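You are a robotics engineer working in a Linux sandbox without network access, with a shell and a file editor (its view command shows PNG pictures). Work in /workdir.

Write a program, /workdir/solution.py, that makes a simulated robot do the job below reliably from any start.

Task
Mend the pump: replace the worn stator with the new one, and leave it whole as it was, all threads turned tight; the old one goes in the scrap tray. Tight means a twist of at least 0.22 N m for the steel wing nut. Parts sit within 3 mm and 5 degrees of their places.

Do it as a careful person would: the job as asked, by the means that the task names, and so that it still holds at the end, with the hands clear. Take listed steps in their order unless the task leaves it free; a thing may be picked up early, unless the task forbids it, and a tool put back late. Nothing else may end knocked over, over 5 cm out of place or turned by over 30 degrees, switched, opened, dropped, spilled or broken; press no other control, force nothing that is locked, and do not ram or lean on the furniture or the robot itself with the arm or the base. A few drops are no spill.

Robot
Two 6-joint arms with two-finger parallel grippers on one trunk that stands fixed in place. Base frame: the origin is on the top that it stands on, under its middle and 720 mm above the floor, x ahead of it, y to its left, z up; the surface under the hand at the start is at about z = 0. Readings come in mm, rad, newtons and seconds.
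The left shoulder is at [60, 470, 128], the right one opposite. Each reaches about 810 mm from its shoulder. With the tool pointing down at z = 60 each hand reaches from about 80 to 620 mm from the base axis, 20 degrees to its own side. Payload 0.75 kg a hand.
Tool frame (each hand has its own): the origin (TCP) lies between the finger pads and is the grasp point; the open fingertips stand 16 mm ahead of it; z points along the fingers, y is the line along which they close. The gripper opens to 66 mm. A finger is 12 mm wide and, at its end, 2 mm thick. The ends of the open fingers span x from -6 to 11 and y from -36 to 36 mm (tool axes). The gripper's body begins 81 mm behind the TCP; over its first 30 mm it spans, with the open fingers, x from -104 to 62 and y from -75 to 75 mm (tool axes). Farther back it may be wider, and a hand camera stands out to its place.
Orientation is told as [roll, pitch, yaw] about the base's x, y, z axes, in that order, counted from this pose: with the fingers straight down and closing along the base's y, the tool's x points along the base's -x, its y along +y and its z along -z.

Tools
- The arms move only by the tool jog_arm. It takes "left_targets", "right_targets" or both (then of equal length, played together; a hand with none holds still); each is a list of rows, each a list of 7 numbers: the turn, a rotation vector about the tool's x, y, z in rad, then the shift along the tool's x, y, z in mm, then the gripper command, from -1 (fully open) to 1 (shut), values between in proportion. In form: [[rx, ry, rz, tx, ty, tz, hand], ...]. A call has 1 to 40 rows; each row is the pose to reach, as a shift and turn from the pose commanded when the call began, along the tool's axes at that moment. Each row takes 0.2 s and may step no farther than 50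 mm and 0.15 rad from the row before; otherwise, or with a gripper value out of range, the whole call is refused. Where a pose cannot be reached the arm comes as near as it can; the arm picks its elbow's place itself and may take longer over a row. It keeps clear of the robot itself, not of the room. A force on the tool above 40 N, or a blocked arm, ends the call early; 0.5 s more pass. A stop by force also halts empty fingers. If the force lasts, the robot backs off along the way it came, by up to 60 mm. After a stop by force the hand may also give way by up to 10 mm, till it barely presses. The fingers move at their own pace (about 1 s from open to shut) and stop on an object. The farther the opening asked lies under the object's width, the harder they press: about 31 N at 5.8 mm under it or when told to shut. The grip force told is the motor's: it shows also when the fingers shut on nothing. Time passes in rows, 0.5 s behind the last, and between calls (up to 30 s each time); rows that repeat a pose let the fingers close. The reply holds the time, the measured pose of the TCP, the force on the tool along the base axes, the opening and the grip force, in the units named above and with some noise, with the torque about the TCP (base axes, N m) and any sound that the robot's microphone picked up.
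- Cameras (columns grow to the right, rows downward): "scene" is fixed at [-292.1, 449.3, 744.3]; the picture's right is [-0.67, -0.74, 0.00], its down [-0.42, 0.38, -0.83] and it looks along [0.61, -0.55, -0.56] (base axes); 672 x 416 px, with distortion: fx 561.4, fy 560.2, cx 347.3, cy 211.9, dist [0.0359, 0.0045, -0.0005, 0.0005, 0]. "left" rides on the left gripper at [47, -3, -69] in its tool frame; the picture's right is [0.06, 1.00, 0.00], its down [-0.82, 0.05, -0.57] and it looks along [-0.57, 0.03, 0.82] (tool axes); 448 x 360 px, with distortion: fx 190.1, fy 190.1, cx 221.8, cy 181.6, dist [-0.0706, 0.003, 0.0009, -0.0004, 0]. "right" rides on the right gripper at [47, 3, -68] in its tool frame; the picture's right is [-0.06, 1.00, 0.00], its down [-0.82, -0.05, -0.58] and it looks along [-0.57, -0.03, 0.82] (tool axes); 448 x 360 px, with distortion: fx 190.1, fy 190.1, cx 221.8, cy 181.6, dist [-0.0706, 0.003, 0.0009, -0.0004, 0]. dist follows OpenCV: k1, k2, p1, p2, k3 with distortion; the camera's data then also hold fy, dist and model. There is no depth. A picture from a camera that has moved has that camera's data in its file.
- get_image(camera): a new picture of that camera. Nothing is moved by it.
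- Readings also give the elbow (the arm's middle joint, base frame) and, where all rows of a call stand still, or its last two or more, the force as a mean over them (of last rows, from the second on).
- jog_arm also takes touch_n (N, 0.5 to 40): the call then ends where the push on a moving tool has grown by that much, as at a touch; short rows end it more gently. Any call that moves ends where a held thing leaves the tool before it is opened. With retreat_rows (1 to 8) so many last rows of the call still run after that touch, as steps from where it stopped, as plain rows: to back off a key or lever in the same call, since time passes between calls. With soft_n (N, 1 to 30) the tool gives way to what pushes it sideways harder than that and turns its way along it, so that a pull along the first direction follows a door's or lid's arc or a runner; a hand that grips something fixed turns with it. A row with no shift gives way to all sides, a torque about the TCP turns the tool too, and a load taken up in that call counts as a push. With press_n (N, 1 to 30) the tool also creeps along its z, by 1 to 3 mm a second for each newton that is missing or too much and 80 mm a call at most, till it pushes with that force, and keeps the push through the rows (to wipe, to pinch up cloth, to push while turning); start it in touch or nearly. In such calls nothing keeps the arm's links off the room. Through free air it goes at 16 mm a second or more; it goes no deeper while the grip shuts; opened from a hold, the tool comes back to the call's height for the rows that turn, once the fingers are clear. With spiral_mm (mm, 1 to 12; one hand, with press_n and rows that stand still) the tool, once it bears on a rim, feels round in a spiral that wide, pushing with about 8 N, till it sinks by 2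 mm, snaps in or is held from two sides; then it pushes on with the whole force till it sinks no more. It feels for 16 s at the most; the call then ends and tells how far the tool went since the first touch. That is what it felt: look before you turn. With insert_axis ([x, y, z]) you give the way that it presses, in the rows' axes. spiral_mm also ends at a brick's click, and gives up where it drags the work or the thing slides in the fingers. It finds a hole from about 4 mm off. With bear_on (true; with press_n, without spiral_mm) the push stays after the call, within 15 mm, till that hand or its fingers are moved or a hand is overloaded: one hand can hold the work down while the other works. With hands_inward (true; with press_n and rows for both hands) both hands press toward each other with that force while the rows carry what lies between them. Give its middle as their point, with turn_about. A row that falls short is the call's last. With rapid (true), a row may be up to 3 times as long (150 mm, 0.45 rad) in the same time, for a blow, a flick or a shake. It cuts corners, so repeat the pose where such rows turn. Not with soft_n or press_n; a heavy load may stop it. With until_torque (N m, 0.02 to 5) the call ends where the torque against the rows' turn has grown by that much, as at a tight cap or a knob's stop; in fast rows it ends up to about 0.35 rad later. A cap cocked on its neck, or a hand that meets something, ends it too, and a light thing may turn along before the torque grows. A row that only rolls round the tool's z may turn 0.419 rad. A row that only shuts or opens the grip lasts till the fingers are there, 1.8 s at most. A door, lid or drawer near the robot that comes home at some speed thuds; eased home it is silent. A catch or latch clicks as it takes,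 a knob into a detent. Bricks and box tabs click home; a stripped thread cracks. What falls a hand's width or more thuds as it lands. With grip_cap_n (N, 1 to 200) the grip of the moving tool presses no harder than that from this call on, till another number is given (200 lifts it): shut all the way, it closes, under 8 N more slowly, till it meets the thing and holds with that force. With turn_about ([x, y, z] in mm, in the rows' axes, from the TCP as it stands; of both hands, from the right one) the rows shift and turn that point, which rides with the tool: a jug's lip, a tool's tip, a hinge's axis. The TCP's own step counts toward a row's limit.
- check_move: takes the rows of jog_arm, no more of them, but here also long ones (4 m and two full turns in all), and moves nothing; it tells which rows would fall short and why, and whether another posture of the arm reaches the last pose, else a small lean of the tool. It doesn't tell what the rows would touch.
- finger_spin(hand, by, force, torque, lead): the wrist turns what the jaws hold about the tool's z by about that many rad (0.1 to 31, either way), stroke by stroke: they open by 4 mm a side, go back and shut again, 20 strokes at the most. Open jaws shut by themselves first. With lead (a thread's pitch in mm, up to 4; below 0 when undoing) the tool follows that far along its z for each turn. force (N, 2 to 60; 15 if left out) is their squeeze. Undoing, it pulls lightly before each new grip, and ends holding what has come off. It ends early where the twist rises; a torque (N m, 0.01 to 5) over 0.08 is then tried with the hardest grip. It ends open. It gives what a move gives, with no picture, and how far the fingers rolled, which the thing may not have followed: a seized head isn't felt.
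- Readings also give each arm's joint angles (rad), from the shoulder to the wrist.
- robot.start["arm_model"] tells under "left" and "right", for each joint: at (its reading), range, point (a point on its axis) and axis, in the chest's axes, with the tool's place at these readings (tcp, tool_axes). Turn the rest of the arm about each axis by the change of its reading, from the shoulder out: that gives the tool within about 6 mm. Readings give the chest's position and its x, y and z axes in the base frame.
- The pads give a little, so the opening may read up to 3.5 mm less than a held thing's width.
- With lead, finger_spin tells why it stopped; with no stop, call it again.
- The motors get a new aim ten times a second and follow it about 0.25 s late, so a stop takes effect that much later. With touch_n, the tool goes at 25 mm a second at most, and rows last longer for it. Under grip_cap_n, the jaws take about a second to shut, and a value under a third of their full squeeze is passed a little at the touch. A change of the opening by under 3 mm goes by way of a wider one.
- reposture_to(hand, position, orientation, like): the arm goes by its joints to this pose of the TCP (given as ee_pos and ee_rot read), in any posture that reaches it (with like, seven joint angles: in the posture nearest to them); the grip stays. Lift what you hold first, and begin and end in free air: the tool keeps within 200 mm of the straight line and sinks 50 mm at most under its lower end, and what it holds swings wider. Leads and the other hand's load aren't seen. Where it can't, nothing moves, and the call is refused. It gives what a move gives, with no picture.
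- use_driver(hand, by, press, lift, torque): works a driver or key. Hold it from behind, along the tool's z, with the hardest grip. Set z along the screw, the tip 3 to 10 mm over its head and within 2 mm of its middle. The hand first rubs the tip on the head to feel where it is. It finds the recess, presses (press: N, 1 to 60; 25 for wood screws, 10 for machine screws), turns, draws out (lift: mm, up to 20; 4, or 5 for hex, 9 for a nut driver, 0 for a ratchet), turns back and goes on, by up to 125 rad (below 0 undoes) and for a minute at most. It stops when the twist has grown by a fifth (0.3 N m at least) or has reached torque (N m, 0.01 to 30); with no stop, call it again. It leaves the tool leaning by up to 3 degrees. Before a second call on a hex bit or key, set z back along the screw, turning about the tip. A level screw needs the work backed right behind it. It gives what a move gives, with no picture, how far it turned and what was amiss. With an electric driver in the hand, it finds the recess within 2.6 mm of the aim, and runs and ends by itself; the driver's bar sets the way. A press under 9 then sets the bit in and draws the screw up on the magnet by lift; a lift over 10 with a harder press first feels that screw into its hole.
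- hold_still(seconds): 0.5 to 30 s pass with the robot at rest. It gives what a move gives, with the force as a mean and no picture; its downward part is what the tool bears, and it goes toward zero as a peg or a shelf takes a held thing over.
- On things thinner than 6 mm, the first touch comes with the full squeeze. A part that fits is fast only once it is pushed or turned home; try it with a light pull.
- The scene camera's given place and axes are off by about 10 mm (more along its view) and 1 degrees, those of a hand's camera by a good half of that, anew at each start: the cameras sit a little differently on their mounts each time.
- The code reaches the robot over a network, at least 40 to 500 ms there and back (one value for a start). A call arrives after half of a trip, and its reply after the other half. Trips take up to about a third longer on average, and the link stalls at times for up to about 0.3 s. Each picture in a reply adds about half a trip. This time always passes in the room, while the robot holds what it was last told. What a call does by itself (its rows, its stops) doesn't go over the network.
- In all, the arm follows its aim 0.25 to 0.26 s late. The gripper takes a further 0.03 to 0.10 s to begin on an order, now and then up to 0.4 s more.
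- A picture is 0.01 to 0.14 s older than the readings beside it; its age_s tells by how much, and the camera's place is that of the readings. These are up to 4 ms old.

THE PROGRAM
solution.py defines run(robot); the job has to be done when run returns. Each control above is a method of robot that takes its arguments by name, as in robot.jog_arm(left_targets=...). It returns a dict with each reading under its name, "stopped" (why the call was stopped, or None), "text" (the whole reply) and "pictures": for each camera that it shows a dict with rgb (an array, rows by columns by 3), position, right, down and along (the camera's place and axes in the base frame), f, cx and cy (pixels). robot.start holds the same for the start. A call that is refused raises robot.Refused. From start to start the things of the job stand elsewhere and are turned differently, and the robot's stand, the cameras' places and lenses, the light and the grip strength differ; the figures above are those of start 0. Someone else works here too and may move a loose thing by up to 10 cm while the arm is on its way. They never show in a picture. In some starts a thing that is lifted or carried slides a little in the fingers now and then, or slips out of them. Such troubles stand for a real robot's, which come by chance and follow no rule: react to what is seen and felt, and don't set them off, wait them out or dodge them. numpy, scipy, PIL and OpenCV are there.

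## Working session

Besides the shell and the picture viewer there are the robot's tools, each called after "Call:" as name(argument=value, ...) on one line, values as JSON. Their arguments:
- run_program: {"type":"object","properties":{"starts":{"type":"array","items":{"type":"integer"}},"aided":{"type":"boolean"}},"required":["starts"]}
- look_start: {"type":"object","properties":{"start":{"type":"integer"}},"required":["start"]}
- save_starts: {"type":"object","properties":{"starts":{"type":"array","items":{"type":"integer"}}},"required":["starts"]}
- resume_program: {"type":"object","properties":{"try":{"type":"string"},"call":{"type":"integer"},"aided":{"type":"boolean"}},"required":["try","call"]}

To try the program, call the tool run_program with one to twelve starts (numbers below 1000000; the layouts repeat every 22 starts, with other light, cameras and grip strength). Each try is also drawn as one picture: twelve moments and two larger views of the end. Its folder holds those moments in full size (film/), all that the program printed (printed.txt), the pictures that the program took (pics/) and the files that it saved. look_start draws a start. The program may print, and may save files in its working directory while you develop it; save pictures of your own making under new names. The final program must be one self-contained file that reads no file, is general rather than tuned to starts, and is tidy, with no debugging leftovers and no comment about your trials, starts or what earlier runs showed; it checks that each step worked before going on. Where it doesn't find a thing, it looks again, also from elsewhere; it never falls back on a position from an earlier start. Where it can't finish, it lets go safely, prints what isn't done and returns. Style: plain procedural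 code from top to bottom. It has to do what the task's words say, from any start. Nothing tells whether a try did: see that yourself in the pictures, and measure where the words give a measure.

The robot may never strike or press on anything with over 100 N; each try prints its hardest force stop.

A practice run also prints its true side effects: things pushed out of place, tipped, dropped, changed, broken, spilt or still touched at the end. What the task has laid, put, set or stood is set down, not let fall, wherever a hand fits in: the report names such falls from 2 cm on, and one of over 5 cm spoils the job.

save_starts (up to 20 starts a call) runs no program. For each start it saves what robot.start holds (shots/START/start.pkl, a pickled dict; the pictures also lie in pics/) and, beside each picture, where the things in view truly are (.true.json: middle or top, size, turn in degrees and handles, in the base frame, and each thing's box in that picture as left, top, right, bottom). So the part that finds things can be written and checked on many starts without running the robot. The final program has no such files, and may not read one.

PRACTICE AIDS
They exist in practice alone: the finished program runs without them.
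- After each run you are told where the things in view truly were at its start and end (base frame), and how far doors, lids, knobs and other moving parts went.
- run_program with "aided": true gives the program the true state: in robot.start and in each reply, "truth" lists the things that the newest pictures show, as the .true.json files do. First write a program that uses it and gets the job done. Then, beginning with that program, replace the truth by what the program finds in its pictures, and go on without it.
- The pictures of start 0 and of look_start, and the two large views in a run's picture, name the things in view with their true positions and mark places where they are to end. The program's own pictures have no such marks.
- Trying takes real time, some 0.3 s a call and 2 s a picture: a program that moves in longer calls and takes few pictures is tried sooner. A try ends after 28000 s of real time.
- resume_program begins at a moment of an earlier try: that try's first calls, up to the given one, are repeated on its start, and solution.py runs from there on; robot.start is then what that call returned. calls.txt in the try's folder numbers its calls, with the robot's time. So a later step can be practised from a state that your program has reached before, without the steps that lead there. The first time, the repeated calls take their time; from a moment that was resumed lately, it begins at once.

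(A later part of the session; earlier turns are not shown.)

Call:
run_program(starts=[0,5], aided=true)

```text
start 0: the program ran to its end; ended at 1008 s after 601 calls; force stops 0; side effects: none; picture: runs/023_start0/film.png
truly, at the start (base frame, mm): new stator middle [370.0, 200.0, 36.0], turned -101.0 degrees; pump seal ring middle [277.0, 0.0, 122.0], turned -90.0 degrees; pump outlet flange middle [277.0, 0.0, 153.0], turned -90.0 degrees; steel wing nut middle [277.0, 62.0, 151.0], turned -90.0 degrees; steel wing nut middle [277.0, -62.0, 151.0], turned -90.0 degrees; worn stator middle [277.0, 0.0, 80.0], turned -90.0 degrees; scrap tray top [219.0, -249.0, 4.0], turned -120.0 degrees; scrap tray middle [219.0, -249.0, 20.0], turned -120.0 degrees; mould yoke middle [325.0, 369.0, 9.0], turned -90.0 degrees
truly, at the end (base frame, mm): new stator middle [276.0, -1.0, 80.0], turned -116.0 degrees; pump seal ring middle [276.0, 0.0, 122.0], turned -75.0 degrees; pump outlet flange middle [276.0, -1.0, 153.0], turned -90.0 degrees; steel wing nut middle [277.0, 62.0, 151.0], turned -126.0 degrees; steel wing nut middle [277.0, -62.0, 152.0], turned -9.0 degrees; worn stator middle [214.0, -258.0, 40.0], turned -91.0 degrees; scrap tray top [219.0, -249.0, 4.0], turned -120.0 degrees; scrap tray middle [219.0, -249.0, 20.0], turned -120.0 degrees; mould yoke middle [325.0, 369.0, 9.0], turned -90.0 degrees; mould yoke middle [325.0, 425.0, 9.0], turned -90.0 degrees; mould partition middle [242.0, 487.0, 29.0], turned -90.0 degrees; mould partition middle [328.0, 487.0, 29.0], turned -90.0 degrees; mould partition middle [242.0, 529.0, 29.0], turned -90.0 degrees; mould partition middle [328.0, 529.0, 29.0], turned -90.0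 degrees; pump leaflet middle [537.0, -417.0, 133.0], turned -88.0 degrees; mould partition middle [328.0, 571.0, 29.0], turned -90.0 degrees
0 0.0 0.0 0.0] T[277, -62] foot 140 yaw -8 tilt 0
    tight 1.68 0.15 13.90 [-0.4 -0.2 1.6] [0.0 0.0 0.0 0.0 0.0 0.0] T[277, -62] foot 140 yaw -8 tilt 0
    tight 1.72 0.48 13.90 [0.1 -0.2 4.8] [0.1 0.1 -1.0 -0.1 0.1 0.0] T[277, -62] foot 140 yaw -8 tilt 0
    turned 1.72
    look right False 0.74 [0.0 0.0 -0.2] [-0.5 0.3 0.3]
    recognise right wing nut 1 0.80 [275.7 -58.5 140.0] 81.48
    left [275.7 -58.5 140.0] 81.48 [0.9 -0.6 0.5 1.4 1.3 6.4] T[277, -62] foot 140 yaw -9 tilt 0
    travel right [275.7 -57.1 206.3] [275.7 -57.1 225.0] [229.9 -299.9 298.0] [229.9 -299.9 298.0] head 68.75 room 24.69 slack 161.05
      arrived None [-0.5 1.8 5.9] aim-read [0.5 -1.9 -1.0] droop 0.00
    travel left [228.6 301.5 301.3] [228.6 301.5 301.3] [274.3 64.9 225.0] [274.3 64.9 207.7] head -125.70 room 29.12 slack 52.95
      arrived None [-0.2 -0.2 7.8] aim-read [0.2 0.2 -2.8] droop 0.00
    look left False 0.83 [-0.0 0.0 0.0] [0.1 0.2 0.0]
    recognise left wing nut 1 0.85 [274.8 65.4 138.3] -34.72
      lower [0.9 16.1] F [0.2 -0.6 0.3] borne -0.50
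      lower [0.7 5.8] F [0.8 -0.1 0.8] borne 0.25
      lower [1.3 2.5] F [0.1 0.5 0.6] borne -0.20
      lower [1.4 2.3] F [0.2 -0.4 0.6] borne -0.10
      lower [0.8 1.3] F [-0.1 0.1 0.5] borne -0.20
      lower [0.8 -0.9] F [-0.4 0.0 1.3] borne 0.70
    look left False 0.81 [0.0 0.0 0.0] [-0.0 -0.4 -0.4]
    recognise left wing nut 1 0.82 [274.8 65.3 138.4] -34.56
      lower [0.4 11.4] F [1.4 -2.8 1.3] borne 0.00
      lower [0.3 5.2] F [1.0 -1.8 1.0] borne -0.30
      lower [0.6 -1.2] F [1.0 -1.6 0.4] borne -0.90
    at grip -0.54 0.13 -1.16 T[277, 62] foot 140 yaw -125 tilt 0
    tstroke 138.34 1.60 140.70 13.90 [0.0 0.3 -0.1] 0.05 stopped in row 8 (left hand): the torque grew by the amount asked; the commanded pose is now the measured one [0.0 0.0 0.0 0.0 0.0 0.0] T[277, 62] foot 140 yaw -126 tilt 0
    tight 1.60 0.05 13.90 [0.0 0.3 -0.1] [0.0 0.0 0.0 0.0 0.0 0.0] T[277, 62] foot 140 yaw -126 tilt 0
    tight 1.64 0.46 14.00 [-1.2 0.6 -0.1] [0.0 -0.0 -1.3 0.1 0.0 0.0] T[277, 62] foot 140 yaw -126 tilt 0
    turned 0.48
    look left False 0.78 [-0.0 -0.0 -0.0] [0.3 0.0 0.2]
    recognise left wing nut 1 0.82 [274.7 65.3 138.4] -35.27
    left [274.7 65.3 138.4] -35.27 [-1.1 -0.5 -0.2 0.7 0.5 9.1] T[277, 62] foot 140 yaw -126 tilt 0
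    travel left [275.0 65.2 252.2] [230.3 300.1 298.0] head -68.75 room 59.68 slack 153.29
      arrived None [-0.0 -1.8 5.5] aim-read [0.0 1.8 -0.4] droop 0.00
The pump is mended.

start 5: the program ran to its end; ended at 1101 s after 608 calls; force stops 0; side effects: none; picture: runs/023_start5/film.png
truly, at the start (base frame, mm): new stator middle [313.0, 222.0, 36.0], turned -106.0 degrees; pump seal ring middle [277.0, 0.0, 122.0], turned -90.0 degrees; pump outlet flange middle [277.0, 0.0, 153.0], turned -90.0 degrees; steel wing nut middle [277.0, 62.0, 151.0], turned -90.0 degrees; steel wing nut middle [277.0, -62.0, 151.0], turned -90.0 degrees; worn stator middle [277.0, 0.0, 80.0], turned -90.0 degrees; scrap tray top [291.0, -244.0, 4.0], turned -79.0 degrees; scrap tray middle [291.0, -244.0, 20.0], turned -79.0 degrees; mould yoke middle [325.0, 369.0, 9.0], turned -90.0 degrees
truly, at the end (base frame, mm): new stator middle [278.0, 0.0, 80.0], turned -122.0 degrees; pump seal ring middle [277.0, 1.0, 122.0], turned -75.0 degrees; pump outlet flange middle [277.0, 1.0, 153.0], turned -90.0 degrees; steel wing nut middle [277.0, 62.0, 151.0], turned -125.0 degrees; steel wing nut middle [277.0, -62.0, 152.0], turned -13.0 degrees; worn stator middle [290.0, -245.0, 40.0], turned -109.0 degrees; scrap tray top [291.0, -244.0, 4.0], turned -79.0 degrees; scrap tray middle [291.0, -244.0, 20.0], turned -79.0 degrees; mould yoke middle [325.0, 369.0, 9.0], turned -90.0 degrees; mould yoke middle [325.0, 425.0, 9.0], turned -90.0 degrees; mould partition middle [242.0, 487.0, 29.0], turned -90.0 degrees; mould partition middle [328.0, 487.0, 29.0], turned -90.0 degrees; pump leaflet middle [506.0, -407.0, 133.0], turned -85.0 degrees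; mould partition middle [242.0, 529.0, 29.0], turned -90.0 degrees; mould partition middle [328.0, 529.0, 29.0], turned -90.0 degrees; mould partition middle [242.0, 571.0, 29.0], turned -90.0 degrees
-read [-2.6 -0.1 -2.9] droop 0.00
    look left False 0.79 [-0.0 0.1 0.1] [-0.1 0.4 -0.3]
    recognise left wing nut 1 0.81 [274.6 58.7 139.5] -33.93
      lower [0.2 15.5] F [-0.5 -1.0 1.6] borne -0.10
      lower [0.7 7.1] F [0.3 -1.4 1.1] borne -0.55
      lower [0.4 5.4] F [-0.8 -0.8 1.8] borne 0.20
      lower [0.4 0.6] F [1.3 -1.8 1.0] borne -0.60
    look left False 0.80 [0.0 0.0 0.0] [0.0 -0.0 0.0]
    recognise left wing nut 1 0.81 [274.7 58.7 139.5] -33.61
      lower [0.6 12.9] F [1.7 -2.4 0.2] borne -0.80
      lower [0.5 5.1] F [1.8 -1.7 0.4] borne -0.20
      lower [0.7 2.2] F [0.6 -2.2 1.2] borne 0.80
      lower [0.7 1.4] F [1.3 -2.2 1.1] borne 0.40
      lower [0.7 0.3] F [0.7 -0.7 0.5] borne -0.20
    at grip 0.73 0.08 0.34 T[277, 62] foot 140 yaw -123 tilt 0
    tstroke 139.43 1.48 143.07 14.00 [-0.1 1.5 4.8] -0.02 stopped in row 7 (left hand): the torque grew by the amount asked; the commanded pose is now the measured one [0.0 0.0 0.0 0.0 0.0 0.0] T[277, 62] foot 140 yaw -123 tilt 0
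    tight 1.48 -0.02 14.00 [-0.1 1.5 4.8] [0.0 0.0 0.0 0.0 0.0 0.0] T[277, 62] foot 140 yaw -123 tilt 0
    tight 1.52 0.30 14.10 [-0.2 1.8 0.4] [0.1 -0.1 -1.1 0.0 0.0 0.0] T[277, 62] foot 140 yaw -123 tilt 0
    tight 1.55 0.25 14.10 [-0.1 1.1 3.0] [0.1 -0.1 -1.3 0.1 0.0 0.0] T[277, 62] foot 140 yaw -123 tilt 0
    tight 1.59 0.29 14.40 [-1.2 1.0 0.5] [0.2 -0.2 -1.5 0.2 0.0 0.0] T[277, 62] foot 140 yaw -123 tilt 0
    tight 1.62 0.40 14.60 [-0.6 0.3 -0.5] [0.1 -0.2 -1.2 0.4 0.1 0.1] T[277, 62] foot 140 yaw -123 tilt 0
    tight 1.66 0.37 14.70 [-1.8 2.0 -0.8] [0.1 -0.2 -1.7 0.7 0.0 0.2] T[277, 62] foot 140 yaw -123 tilt 0
    tstroke 139.43 1.68 143.24 14.70 [0.4 0.1 6.2] 0.22 stopped in row 3 (left hand): the torque grew by the amount asked; the commanded pose is now the measured one [0.0 0.0 0.0 0.0 0.0 0.0] T[277, 62] foot 140 yaw -125 tilt 0
    tight 1.68 0.22 14.70 [0.4 0.1 6.2] [0.0 0.0 0.0 0.0 0.0 0.0] T[277, 62] foot 140 yaw -125 tilt 0
    tight 1.72 0.49 14.70 [-0.9 -0.9 0.7] [0.1 0.0 -1.4 0.1 0.0 0.0] T[277, 62] foot 140 yaw -125 tilt 0
    turned 0.45
    look left False 0.76 [-0.0 0.0 -0.0] [0.3 -0.2 0.2]
    recognise left wing nut 1 0.64 [274.6 58.7 139.4] -46.52
    left [274.6 58.7 139.4] -46.52 [-1.0 -0.3 0.0 -0.1 -0.7 8.2] T[277, 62] foot 140 yaw -125 tilt 0
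    travel left [272.8 58.2 252.8] [230.1 299.9 298.1] head -68.75 room 59.02 slack 158.98
      arrived None [1.6 -1.1 5.4] aim-read [-1.6 1.0 -0.3] droop 0.00
The pump is mended.
```

View /workdir/runs/023_start0/film.png

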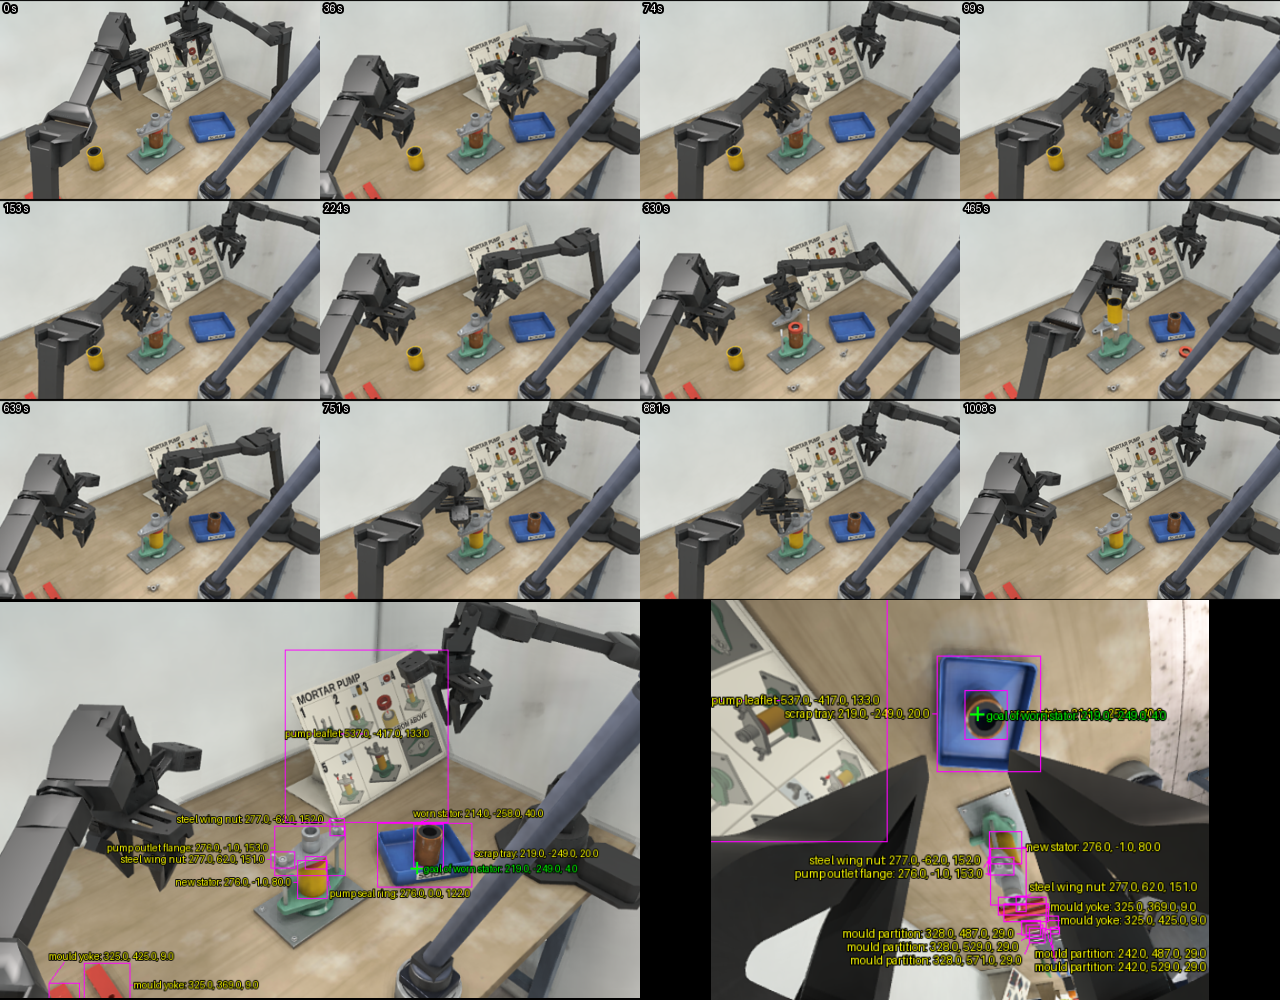

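```bash
cd /workdir; grep -v "^      lower\|stroke\|      tug\|    look\|colour" runs/023_start0/printed.txt | cut -c1-200 | head -190
```

```text
mount left 0.96 [47.1 -3.9 -67.0]
mount right 0.98 [40.1 -1.5 -58.1]
pump [0, 1, 2] [275.1 3.3 0.0] 0.41
    travel right [230.7 -300.2 297.7] [196.8 -169.8 265.0] head 65.65 room 140.36 slack 130.13
      arrived None [-0.2 -4.9 4.7] aim-read [0.0 5.0 0.4] droop 0.00
    recognise new stator 1 0.78 [366.5 205.0 -0.1] 0.00
    recognise scrap tray 4 0.88 [219.7 -245.8 -0.2] 59.98
    travel right [196.2 -176.1 271.4] [344.6 -129.7 265.0] head 117.59 room 108.87 slack 47.33
      arrived None [-2.0 -2.3 4.0] aim-read [1.9 2.3 1.0] droop 0.00
    travel right [340.6 -129.9 267.7] [130.1 -35.2 265.0] head 14.86 room 14.70 slack 46.28
      arrived None [-1.9 -1.6 4.2] aim-read [1.9 1.5 0.8] droop 0.00
    travel right [127.7 -36.5 269.3] [231.0 -97.5 265.0] head 66.39 room 11.23 slack 72.04
      arrived None [-0.6 3.0 1.8] aim-read [0.6 -3.0 3.2] droop 0.00
    travel right [230.4 -94.4 266.6] [229.9 -299.9 298.0] head 68.75 room 90.26 slack 161.73
      arrived None [0.1 0.4 5.2] aim-read [-0.1 -0.4 -0.2] droop 0.00
    travel left [232.3 301.7 298.0] [195.6 175.8 265.0] head -65.25 room 140.19 slack 129.35
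      arrived None [-1.1 3.5 6.3] aim-read [1.0 -3.5 -1.4] droop 0.00
    travel left [191.7 181.3 272.1] [129.5 39.4 265.0] head -13.92 room 12.72 slack 43.42
      arrived None [1.0 3.0 4.9] aim-read [-1.0 -3.1 -0.1] droop 0.00
    travel left [131.1 40.7 265.7] [342.9 137.1 265.0] head -116.85 room 16.88 slack 43.44
      arrived None [-2.8 1.3 5.1] aim-read [2.8 -1.3 -0.2] droop 0.00
    travel left [338.3 141.0 266.5] [228.7 103.0 265.0] head -65.07 room 89.21 slack 65.35
      arrived None [3.2 -1.0 1.2] aim-read [-3.2 1.0 3.7] droop 0.00
STEP 1 transfer left wing nut time 57.80
    travel left [232.0 101.9 266.9] [274.7 64.7 209.5] head -89.59 room 29.09 slack 51.77
      arrived None [-3.3 1.4 6.4] aim-read [3.3 -1.4 -1.5] droop 0.00
    recognise left wing nut 1 0.74 [274.7 65.3 140.0] 0.83
    recognise left wing nut 1 0.75 [274.7 65.3 140.0] 0.80
    at grip -0.57 -0.02 0.89 T[277, 62] foot 140 yaw -90 tilt 0
    held left wing nut False 0.75 [-0.2 -0.3 20.8] [-0.2 0.1 0.4] at [273.1 66.6 172.1]
    parking 128.95 [154.3 122.4 0.0] -29.59 askew 0.41
    travel left [272.9 66.5 192.9] [272.9 66.5 225.0] [154.6 122.6 225.0] [154.6 122.6 60.8] head -95.89 room 21.50 slack 205.60
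      arrived None [3.4 -0.1 10.3] aim-read [-3.3 0.2 -5.3] droop 0.00
    held left wing nut False 0.80 [-0.3 -0.1 20.8] [-0.2 -0.0 0.2] at [158.0 121.8 50.3]
    set down -1.30 T[154, 117] foot 0 yaw -120 tilt 0
    recognise left wing nut 1 0.79 [152.6 122.6 -0.1] -29.55
STEP 2 transfer right wing nut time 178.30
    travel left [157.5 120.5 62.7] [157.5 120.5 120.0] [230.3 300.1 298.0] [230.3 300.1 298.0] head -68.75 room 21.17 slack 153.85
      arrived None [-1.9 1.1 0.6] aim-read [1.9 -1.2 4.4] droop 0.00
    travel right [228.7 -301.7 302.4] [228.7 -301.7 302.4] [275.5 -58.1 209.5] [275.5 -58.1 209.5] head 90.41 room 29.13 slack 59.78
      arrived None [-0.0 -2.8 5.5] aim-read [0.0 2.8 -0.5] droop 0.00
    recognise right wing nut 1 0.80 [275.5 -58.8 140.0] 0.74
    recognise right wing nut 1 0.80 [275.4 -58.8 139.9] 0.67
    at grip 0.37 0.18 0.83 T[277, -62] foot 140 yaw -90 tilt 0
    held right wing nut False 0.83 [-0.5 -0.3 18.8] [-0.9 -0.3 0.4] at [274.7 -61.0 171.6]
    parking 127.81 [144.0 -117.6 0.0] -179.59 askew 0.41
    travel right [275.5 -60.5 190.4] [275.5 -60.5 225.0] [143.9 -118.2 225.0] [143.9 -118.2 58.8] head 114.02 room 20.85 slack 216.99
      arrived None [3.2 3.3 9.5] aim-read [-3.2 -3.3 -4.6] droop 0.00
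    held right wing nut False 0.88 [-0.9 -0.1 19.2] [-0.7 -0.0 -0.3] at [147.0 -113.8 49.0]
    set down -0.56 T[144, -120] foot 0 yaw -90 tilt 0
    recognise right wing nut 1 0.81 [144.6 -118.3 -0.0] -179.71
STEP 3 transfer outlet flange time 300.40
    travel right [149.8 -114.8 62.9] [149.8 -114.8 260.0] [278.1 3.3 231.7] [278.1 3.3 225.5] head 0.41 room 22.05 slack 3.10
      arrived None [-0.7 3.6 -4.8] aim-read [0.7 -3.5 9.9] droop 0.00
    recognise outlet flange 1 0.80 [275.1 3.3 127.9] 0.40
    recognise outlet flange 1 0.78 [275.0 3.3 127.8] 0.40
    at grip -0.69 -1.03 -0.57 T[277, 0] foot 128 yaw -90 tilt 0
    held outlet flange False 0.82 [1.8 0.4 41.6] [0.5 -0.4 -0.0] at [274.0 2.0 174.0]
    parking 121.05 [419.6 -67.7 0.0] 0.41 askew 0.00
    travel right [275.9 1.9 215.5] [275.9 1.9 225.8] [421.7 -67.5 184.7] [421.7 -67.5 81.6] head 0.32 room 24.21 slack 39.80
      arrived None [-0.3 -0.9 1.8] aim-read [0.3 1.0 11.3] droop 7.89
    held outlet flange False 0.86 [1.8 0.4 41.7] [-0.0 0.1 0.0] at [418.4 -69.2 41.8]
    set down 0.91 T[420, -71] foot 0 yaw -90 tilt 0
    recognise outlet flange 1 0.77 [419.5 -66.4 1.0] 0.48
STEP 4 transfer seal ring time 344.10
    travel right [421.8 -65.6 95.0] [421.8 -65.6 155.0] [276.6 5.9 197.1] [276.6 5.9 197.1] head 60.41 room 29.75 slack 15.22
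      arrived None [-0.5 0.9 -6.5] aim-read [0.5 -0.9 11.7] droop 0.00
    recognise seal ring 1 0.90 [275.1 3.2 116.1] 0.40
    recognise seal ring 1 0.90 [275.1 3.2 116.2] 0.40
    at grip 0.46 -0.40 -0.37 T[277, 0] foot 116 yaw -90 tilt 0
    held seal ring False 0.85 [3.4 -0.1 23.7] [0.1 -0.2 0.0] at [275.2 3.3 150.3]
    parking 116.96 [96.5 -190.0 0.0] 60.41 askew 0.00
    travel right [276.7 6.0 174.1] [276.7 6.0 225.0] [94.7 -187.1 225.0] [94.7 -187.1 63.7] head 120.44 room 27.36 slack 284.47
      arrived None [1.9 2.2 9.7] aim-read [-1.9 -2.2 -4.4] droop 0.44
    held seal ring False 0.94 [3.4 -0.1 23.7] [0.0 -0.1 -0.0] at [98.6 -187.5 49.7]
    set down -0.05 T[96, -191] foot 0 yaw -30 tilt 0
    recognise seal ring 1 0.96 [97.2 -190.0 -0.0] 60.35
STEP 5 transfer worn stator time 384.60
    travel right [96.1 -187.4 50.4] [96.1 -187.4 190.0] [150.9 -107.6 190.0] [275.7 4.3 197.3] [275.7 4.3 197.3] head 60.41 room 21.12 slack 34.70
      arrived None [-4.3 -0.6 4.7] aim-read [4.4 0.5 0.3] droop 0.00
    recognise worn stator 1 0.89 [275.1 3.3 44.0] 0.41
    recognise worn stator 1 0.91 [275.1 3.3 44.0] 0.40
    at grip -1.92 0.47 -1.98 T[277, 0] foot 44 yaw -90 tilt 0
    held worn stator False 0.90 [6.4 -0.2 70.2] [1.0 -0.7 0.0] at [273.6 5.4 154.6]
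    travel right [273.1 3.7 225.0] [273.1 3.7 258.4] [208.6 -262.4 260.0] [208.6 -262.4 250.0] head 56.08 room 29.54 slack 191.45
      arrived None [-1.9 2.0 6.6] aim-read [2.0 -2.0 1.2] droop 2.74
    recognise scrap tray 4 0.69 [215.7 -253.9 -0.1] 59.97
    travel right [207.3 -260.7 256.4] [207.3 -260.7 256.4] [216.4 -252.8 190.0] [216.4 -252.8 154.4] head 59.96 room 54.47 slack 263.88
      arrived None [-0.6 0.7 9.8] aim-read [0.6 -0.7 -1.8] droop 3.01
    held worn stator False 0.93 [6.5 -0.2 70.2] [-0.0 0.0 0.0] at [215.3 -251.4 94.1]
    recognise scrap tray 1 0.75 [215.7 -253.9 0.2] 59.90
    set down 0.24 T[214, -258] foot 4 yaw -91 tilt 0
    recognise worn stator 1 0.95 [214.5 -253.6 3.8] -0.00
    travel right [215.8 -251.4 115.5] [204.5 -270.4 250.0] head 55.89 room 21.56 slack 195.30
      arrived None [-1.5 -1.9 0.5] aim-read [1.5 1.9 4.6] droop 0.00
    recognise scrap tray 8 0.87 [220.0 -245.7 0.4] 60.28
    in tray [-9.5 0.9 3.4]
STEP 6 transfer new stator time 437.40
    travel right [204.5 -272.0 251.3] [229.9 -299.9 298.0] head 68.75 room 157.50 slack 159.35
      arrived None [-1.7 -3.0 1.5] aim-read [1.7 3.1 3.5] droop 0.00
    travel left [228.5 303.2 304.1] [367.3 204.2 118.6] head -45.00 room 28.46 slack 159.47
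      arrived None [-6.1 0.2 5.3] aim-read [6.0 -0.2 -0.3] droop 0.00
    recognise new stator 1 0.90 [370.2 203.8 0.6] -0.00
    recognise new stator 1 0.89 [370.6 204.2 1.2] -0.01
    at grip -0.32 -0.41 -0.73 T[370, 200] foot 0 yaw -101 tilt 0
    held new stator False 0.94 [7.8 -0.2 70.4] [-0.4 -0.3 -0.0] at [371.5 204.0 31.2]
    travel left [371.9 203.6 102.1] [371.9 203.6 260.0] [399.3 114.2 260.0] [275.6 2.2 236.7] [275.6 2.2 224.5] head -59.86 room 26.29 slack 12.56
      arrived None [2.2 -2.4 8.6] aim-read [-2.1 2.5 8.8] droop 12.27
    held new stator False 0.93 [7.7 -0.1 70.6] [0.0 -0.1 -0.0] at [277.4 3.2 160.8]
    held new stator False 0.90 [7.7 -0.1 70.6] [-0.0 0.0 -0.0] at [275.5 3.1 137.1]
    enter [0.0 0.0] 43.76 [0.7 -0.2] T[276, -1] foot 44 yaw -116 tilt 0
    recognise new stator 1 0.90 [274.8 3.0 43.8] -14.60
    seated [-0.3 -0.2 -0.2] T[276, -1] foot 44 yaw -116 tilt 0
STEP 7 transfer seal ring time 488.00
    travel left [272.2 0.2 197.7] [230.3 300.1 298.0] head -68.75 room 42.59 slack 152.54
      arrived None [0.7 -2.1 3.4] aim-read [-0.7 2.1 1.7] droop 0.00
    travel right [229.2 -302.1 302.3] [229.2 -302.1 302.3] [96.4 -187.1 120.0] [96.4 -187.1 58.5] head 105.35 room 28.80 slack 285.26
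      arrived None [3.1 1.5 8.9] aim-read [-3.0 -1.6 -4.0] droop 0.00
    recognise seal ring 1 0.96 [96.9 -188.0 -0.3] 60.35
    recognise seal ring 1 0.96 [97.1 -187.7 -0.6] 60.35
    at grip -0.67 0.42 -0.59 T[96, -191] foot 0 yaw -30 tilt 0
    held seal ring False 0.93 [2.8 -0.0 23.6] [-0.2 -0.1 0.0] at [96.6 -188.9 30.8]
    travel right [95.8 -186.2 54.3] [95.8 -186.2 190.0] [150.9 -107.6 190.0] [276.5 5.7 190.0] [276.5 5.7 177.3] head 60.48 room 23.25 slack 22.01
      arrived None [-1.3 2.0 1.9] aim-read [1.3 -2.0 4.7] droop 1.49
    held seal ring False 0.84 [2.8 -0.0 23.6] [-0.1 0.1 0.0] at [273.8 5.7 155.3]
    held seal ring False 0.88 [2.8 -0.0 23.6] [0.0 0.0 0.0] at [275.7 2.4 138.0]
    enter [0.0 0.0] 115.94 [0.4 -0.1] T[277, 0] foot 116 yaw -75 tilt 0
    recognise seal ring 1 0.89 [274.7 3.0 116.4] 15.40
    seated [-0.4 -0.3 0.4] T[277, 0] foot 116 yaw -75 tilt 0
STEP 8 transfer outlet flange time 535.40
    travel right [276.1 4.7 185.9] [276.1 4.7 190.0] [422.5 -66.3 190.0] [422.5 -66.3 98.5] head 0.48 room 29.75 slack 36.56
      arrived None [0.4 0.6 -5.8] aim-read [-0.4 -0.5 11.0] droop 0.00
    recognise outlet flange 1 0.79 [420.2 -64.8 1.0] 0.43
    recognise outlet flange 1 0.79 [420.4 -64.5 0.7] 0.42
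    at grip -0.69 -0.48 0.01 T[420, -71] foot 0 yaw -90 tilt 0
    held outlet flange False 0.88 [2.1 0.2 42.5] [0.1 0.3 0.0] at [420.3 -65.5 31.8]
    travel right [422.6 -65.4 74.3] [422.6 -65.4 183.4] [400.9 -105.8 260.0] [277.2 3.4 221.1] [277.2 3.4 221.1] head 0.38 room 29.30 slack 3.63
      arrived None [-0.2 0.0 11.1] aim-read [0.2 -0.1 1.4] droop 7.36
    held outlet flange False 0.85 [2.1 0.2 42.5] [-0.0 -0.0 -0.0] at [274.8 2.9 189.7]
    held outlet flange False 0.83 [2.1 0.2 42.5] [0.0 -0.0 0.0] at [274.6 3.9 162.8]
    enter [0.0 0.0] 128.17 [0.1 0.2] T[277, -1] foot 128 yaw -90 tilt 0
    recognise outlet flange 1 0.80 [274.9 3.2 127.9] 0.47
    seated [-0.2 -0.1 -0.1] T[277, -1] foot 128 yaw -90 tilt 0
STEP 9 transfer right wing nut time 586.60
    travel right [277.7 5.0 217.5] [277.7 5.0 223.8] [150.9 -107.6 260.0] [144.6 -117.7 260.0] [144.6 -117.7 69.5] head 90.29 room 19.91 slack 212.02
      arrived None [0.9 1.1 10.5] aim-read [-0.9 -1.1 -5.6] droop 0.00
    recognise right wing nut 1 0.84 [144.3 -116.8 -0.1] -179.21
    recognise right wing nut 1 0.82 [145.0 -116.7 -0.2] -179.36
    at grip -0.34 0.19 -0.23 T[144, -120] foot 0 yaw -90 tilt 0
    held right wing nut False 0.78 [-0.7 -0.0 21.9] [0.0 -0.3 -0.3] at [145.6 -116.8 28.2]
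    travel right [145.5 -117.4 50.1] [145.5 -117.4 225.0] [275.8 -59.4 225.0] [275.8 -59.4 200.5] head 115.08 room 28.28 slack 64.90
      arrived None [-1.5 0.5 10.3] aim-read [1.5 -0.5 -5.4] droop 0.00
    held right wing nut False 0.86 [-1.0 -0.0 22.2] [-0.2 -0.2 -0.3] at [274.3 -57.4 188.5]
    held right wing nut False 0.85 [-0.9 -0.0 22.1] [-0.3 -0.2 -0.1] at [276.0 -58.8 162.2]
    enter [0.0 0.0] 147.17 [0.6 -0.3] T[277, -62] foot 147 yaw -65 tilt 0
    recognise right wing nut 1 0.77 [275.6 -58.6 140.4] 164.86
    left [275.6 -58.6 140.4] 164.86 [1.8 -0.2 -0.1 0.7 1.5 10.4] T[277, -62] foot 140 yaw 74 tilt 0
STEP 10 transfer left wing nut time 705.90
    travel right [275.1 -60.5 208.0] [275.1 -60.5 225.0] [229.9 -299.9 298.0] [229.9 -299.9 298.0] head 68.75 room 26.51 slack 160.92
      arrived None [0.3 0.1 7.0] aim-read [-0.3 -0.1 -2.1] droop 0.00
    travel left [230.3 301.1 301.3] [230.3 301.1 301.3] [152.3 122.0 120.0] [152.3 122.0 69.4] head -119.55 room 29.15 slack 202.05
      arrived None [2.5 -1.7 10.0] aim-read [-2.5 1.8 -5.0] droop 0.00
    recognise left wing nut 1 0.79 [152.7 122.5 -0.2] -29.04
    recognise left wing nut 1 0.75 [152.9 122.9 -0.3] -29.11
    at grip -0.59 -0.27 -0.64 T[154, 117] foot 0 yaw -120 tilt 0
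    held left wing nut False 0.79 [-0.1 0.2 21.8] [0.3 -0.8 -0.4] at [152.2 123.3 29.5]
    travel left [152.0 123.5 51.2] [152.0 123.5 225.0] [274.5 65.1 225.0] [274.5 65.1 200.4] head -10.24 room 28.28 slack 56.42
      arrived None [-1.8 -1.2 5.6] aim-read [1.7 1.2 -0.6] droop 0.00
    held left wing nut False 0.76 [-0.4 0.1 22.2] [0.3 -0.1 0.3] at [272.3 63.5 183.7]
    held left wing nut False 0.76 [-0.4 0.0 22.2] [0.2 0.1 -0.2] at [275.6 66.3 161.2]
    enter [0.0 0.0] 147.11 [1.4 -0.4] T[277, 62] foot 147 yaw -12 tilt 0
    recognise left wing nut 1 0.48 [275.0 65.3 140.4] 40.43
    recognise left wing nut 3 0.75 [274.9 65.3 140.5] -6.73
    left [274.9 65.3 140.5] -6.73 [-1.0 -0.3 0.1 0.1 -0.1 7.2] T[277, 62] foot 142 yaw -97 tilt 0
STEP 11 tighten_in_turn  time 831.90
    travel left [268.2 63.3 205.8] [268.2 63.3 225.0] [274.9 64.7 225.0] [274.9 64.7 210.0] head -96.73 room 23.48 slack 51.28
      arrived None [-1.8 -2.2 -0.7] aim-read [1.8 2.2 5.6] droop 0.00
    recognise left wing nut 1 0.69 [274.9 65.3 140.7] -5.89
    recognise left wing nut 1 0.71 [274.9 65.3 140.8] -6.91
    at grip 1.08 -0.58 0.28 T[277, 62] foot 142 yaw -97 tilt 0
    tight 1.13 -0.04 14.00 [0.8 2.0 1.0] [0.0 0.0 0.0 0.0 0.0 0.0] T[277, 62] foot 140 yaw -100 tilt 0
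    tight 1.17 0.28 14.00 [-0.5 -0.4 2.0] [0.1 0.0 -1.3 0.0 0.0 0.0] T[277, 62] foot 140 yaw -101 tilt 0
    tight 1.20 0.32 14.00 [-1.0 1.0 0.1] [0.1 0.1 -1.1 0.0 0.0 -0.1] T[277, 62] foot 140 yaw -103 tilt 0
    tight 1.24 0.35 14.00 [-0.6 0.7 0.7] [0.1 0.1 -1.4 0.0 0.0 0.0] T[277, 62] foot 140 yaw -104 tilt 0
    tight 1.27 0.34 14.00 [0.3 -1.2 0.2] [0.0 0.0 -1.2 0.0 0.0 0.0] T[277, 62] foot 140 yaw -106 tilt 0
    tight 1.31 0.36 14.00 [-0.1 -0.9 4.8] [0.0 0.0 -1.4 0.0 0.0 0.0] T[277, 62] foot 140 yaw -108 tilt 0
    tight 1.62 0.17 14.20 [0.6 1.3 0.0] [0.0 0.0 0.0 0.0 0.0 0.0] T[277, 62] foot 140 yaw -126 tilt 0
    tight 1.65 0.48 14.10 [-0.5 0.4 -0.5] [0.0 0.2 -1.5 0.0 0.0 0.0] T[277, 62] foot 140 yaw -126 tilt 0
    turned 13.35
    recognise left wing nut 1 0.84 [274.7 65.4 138.2] -35.70
```

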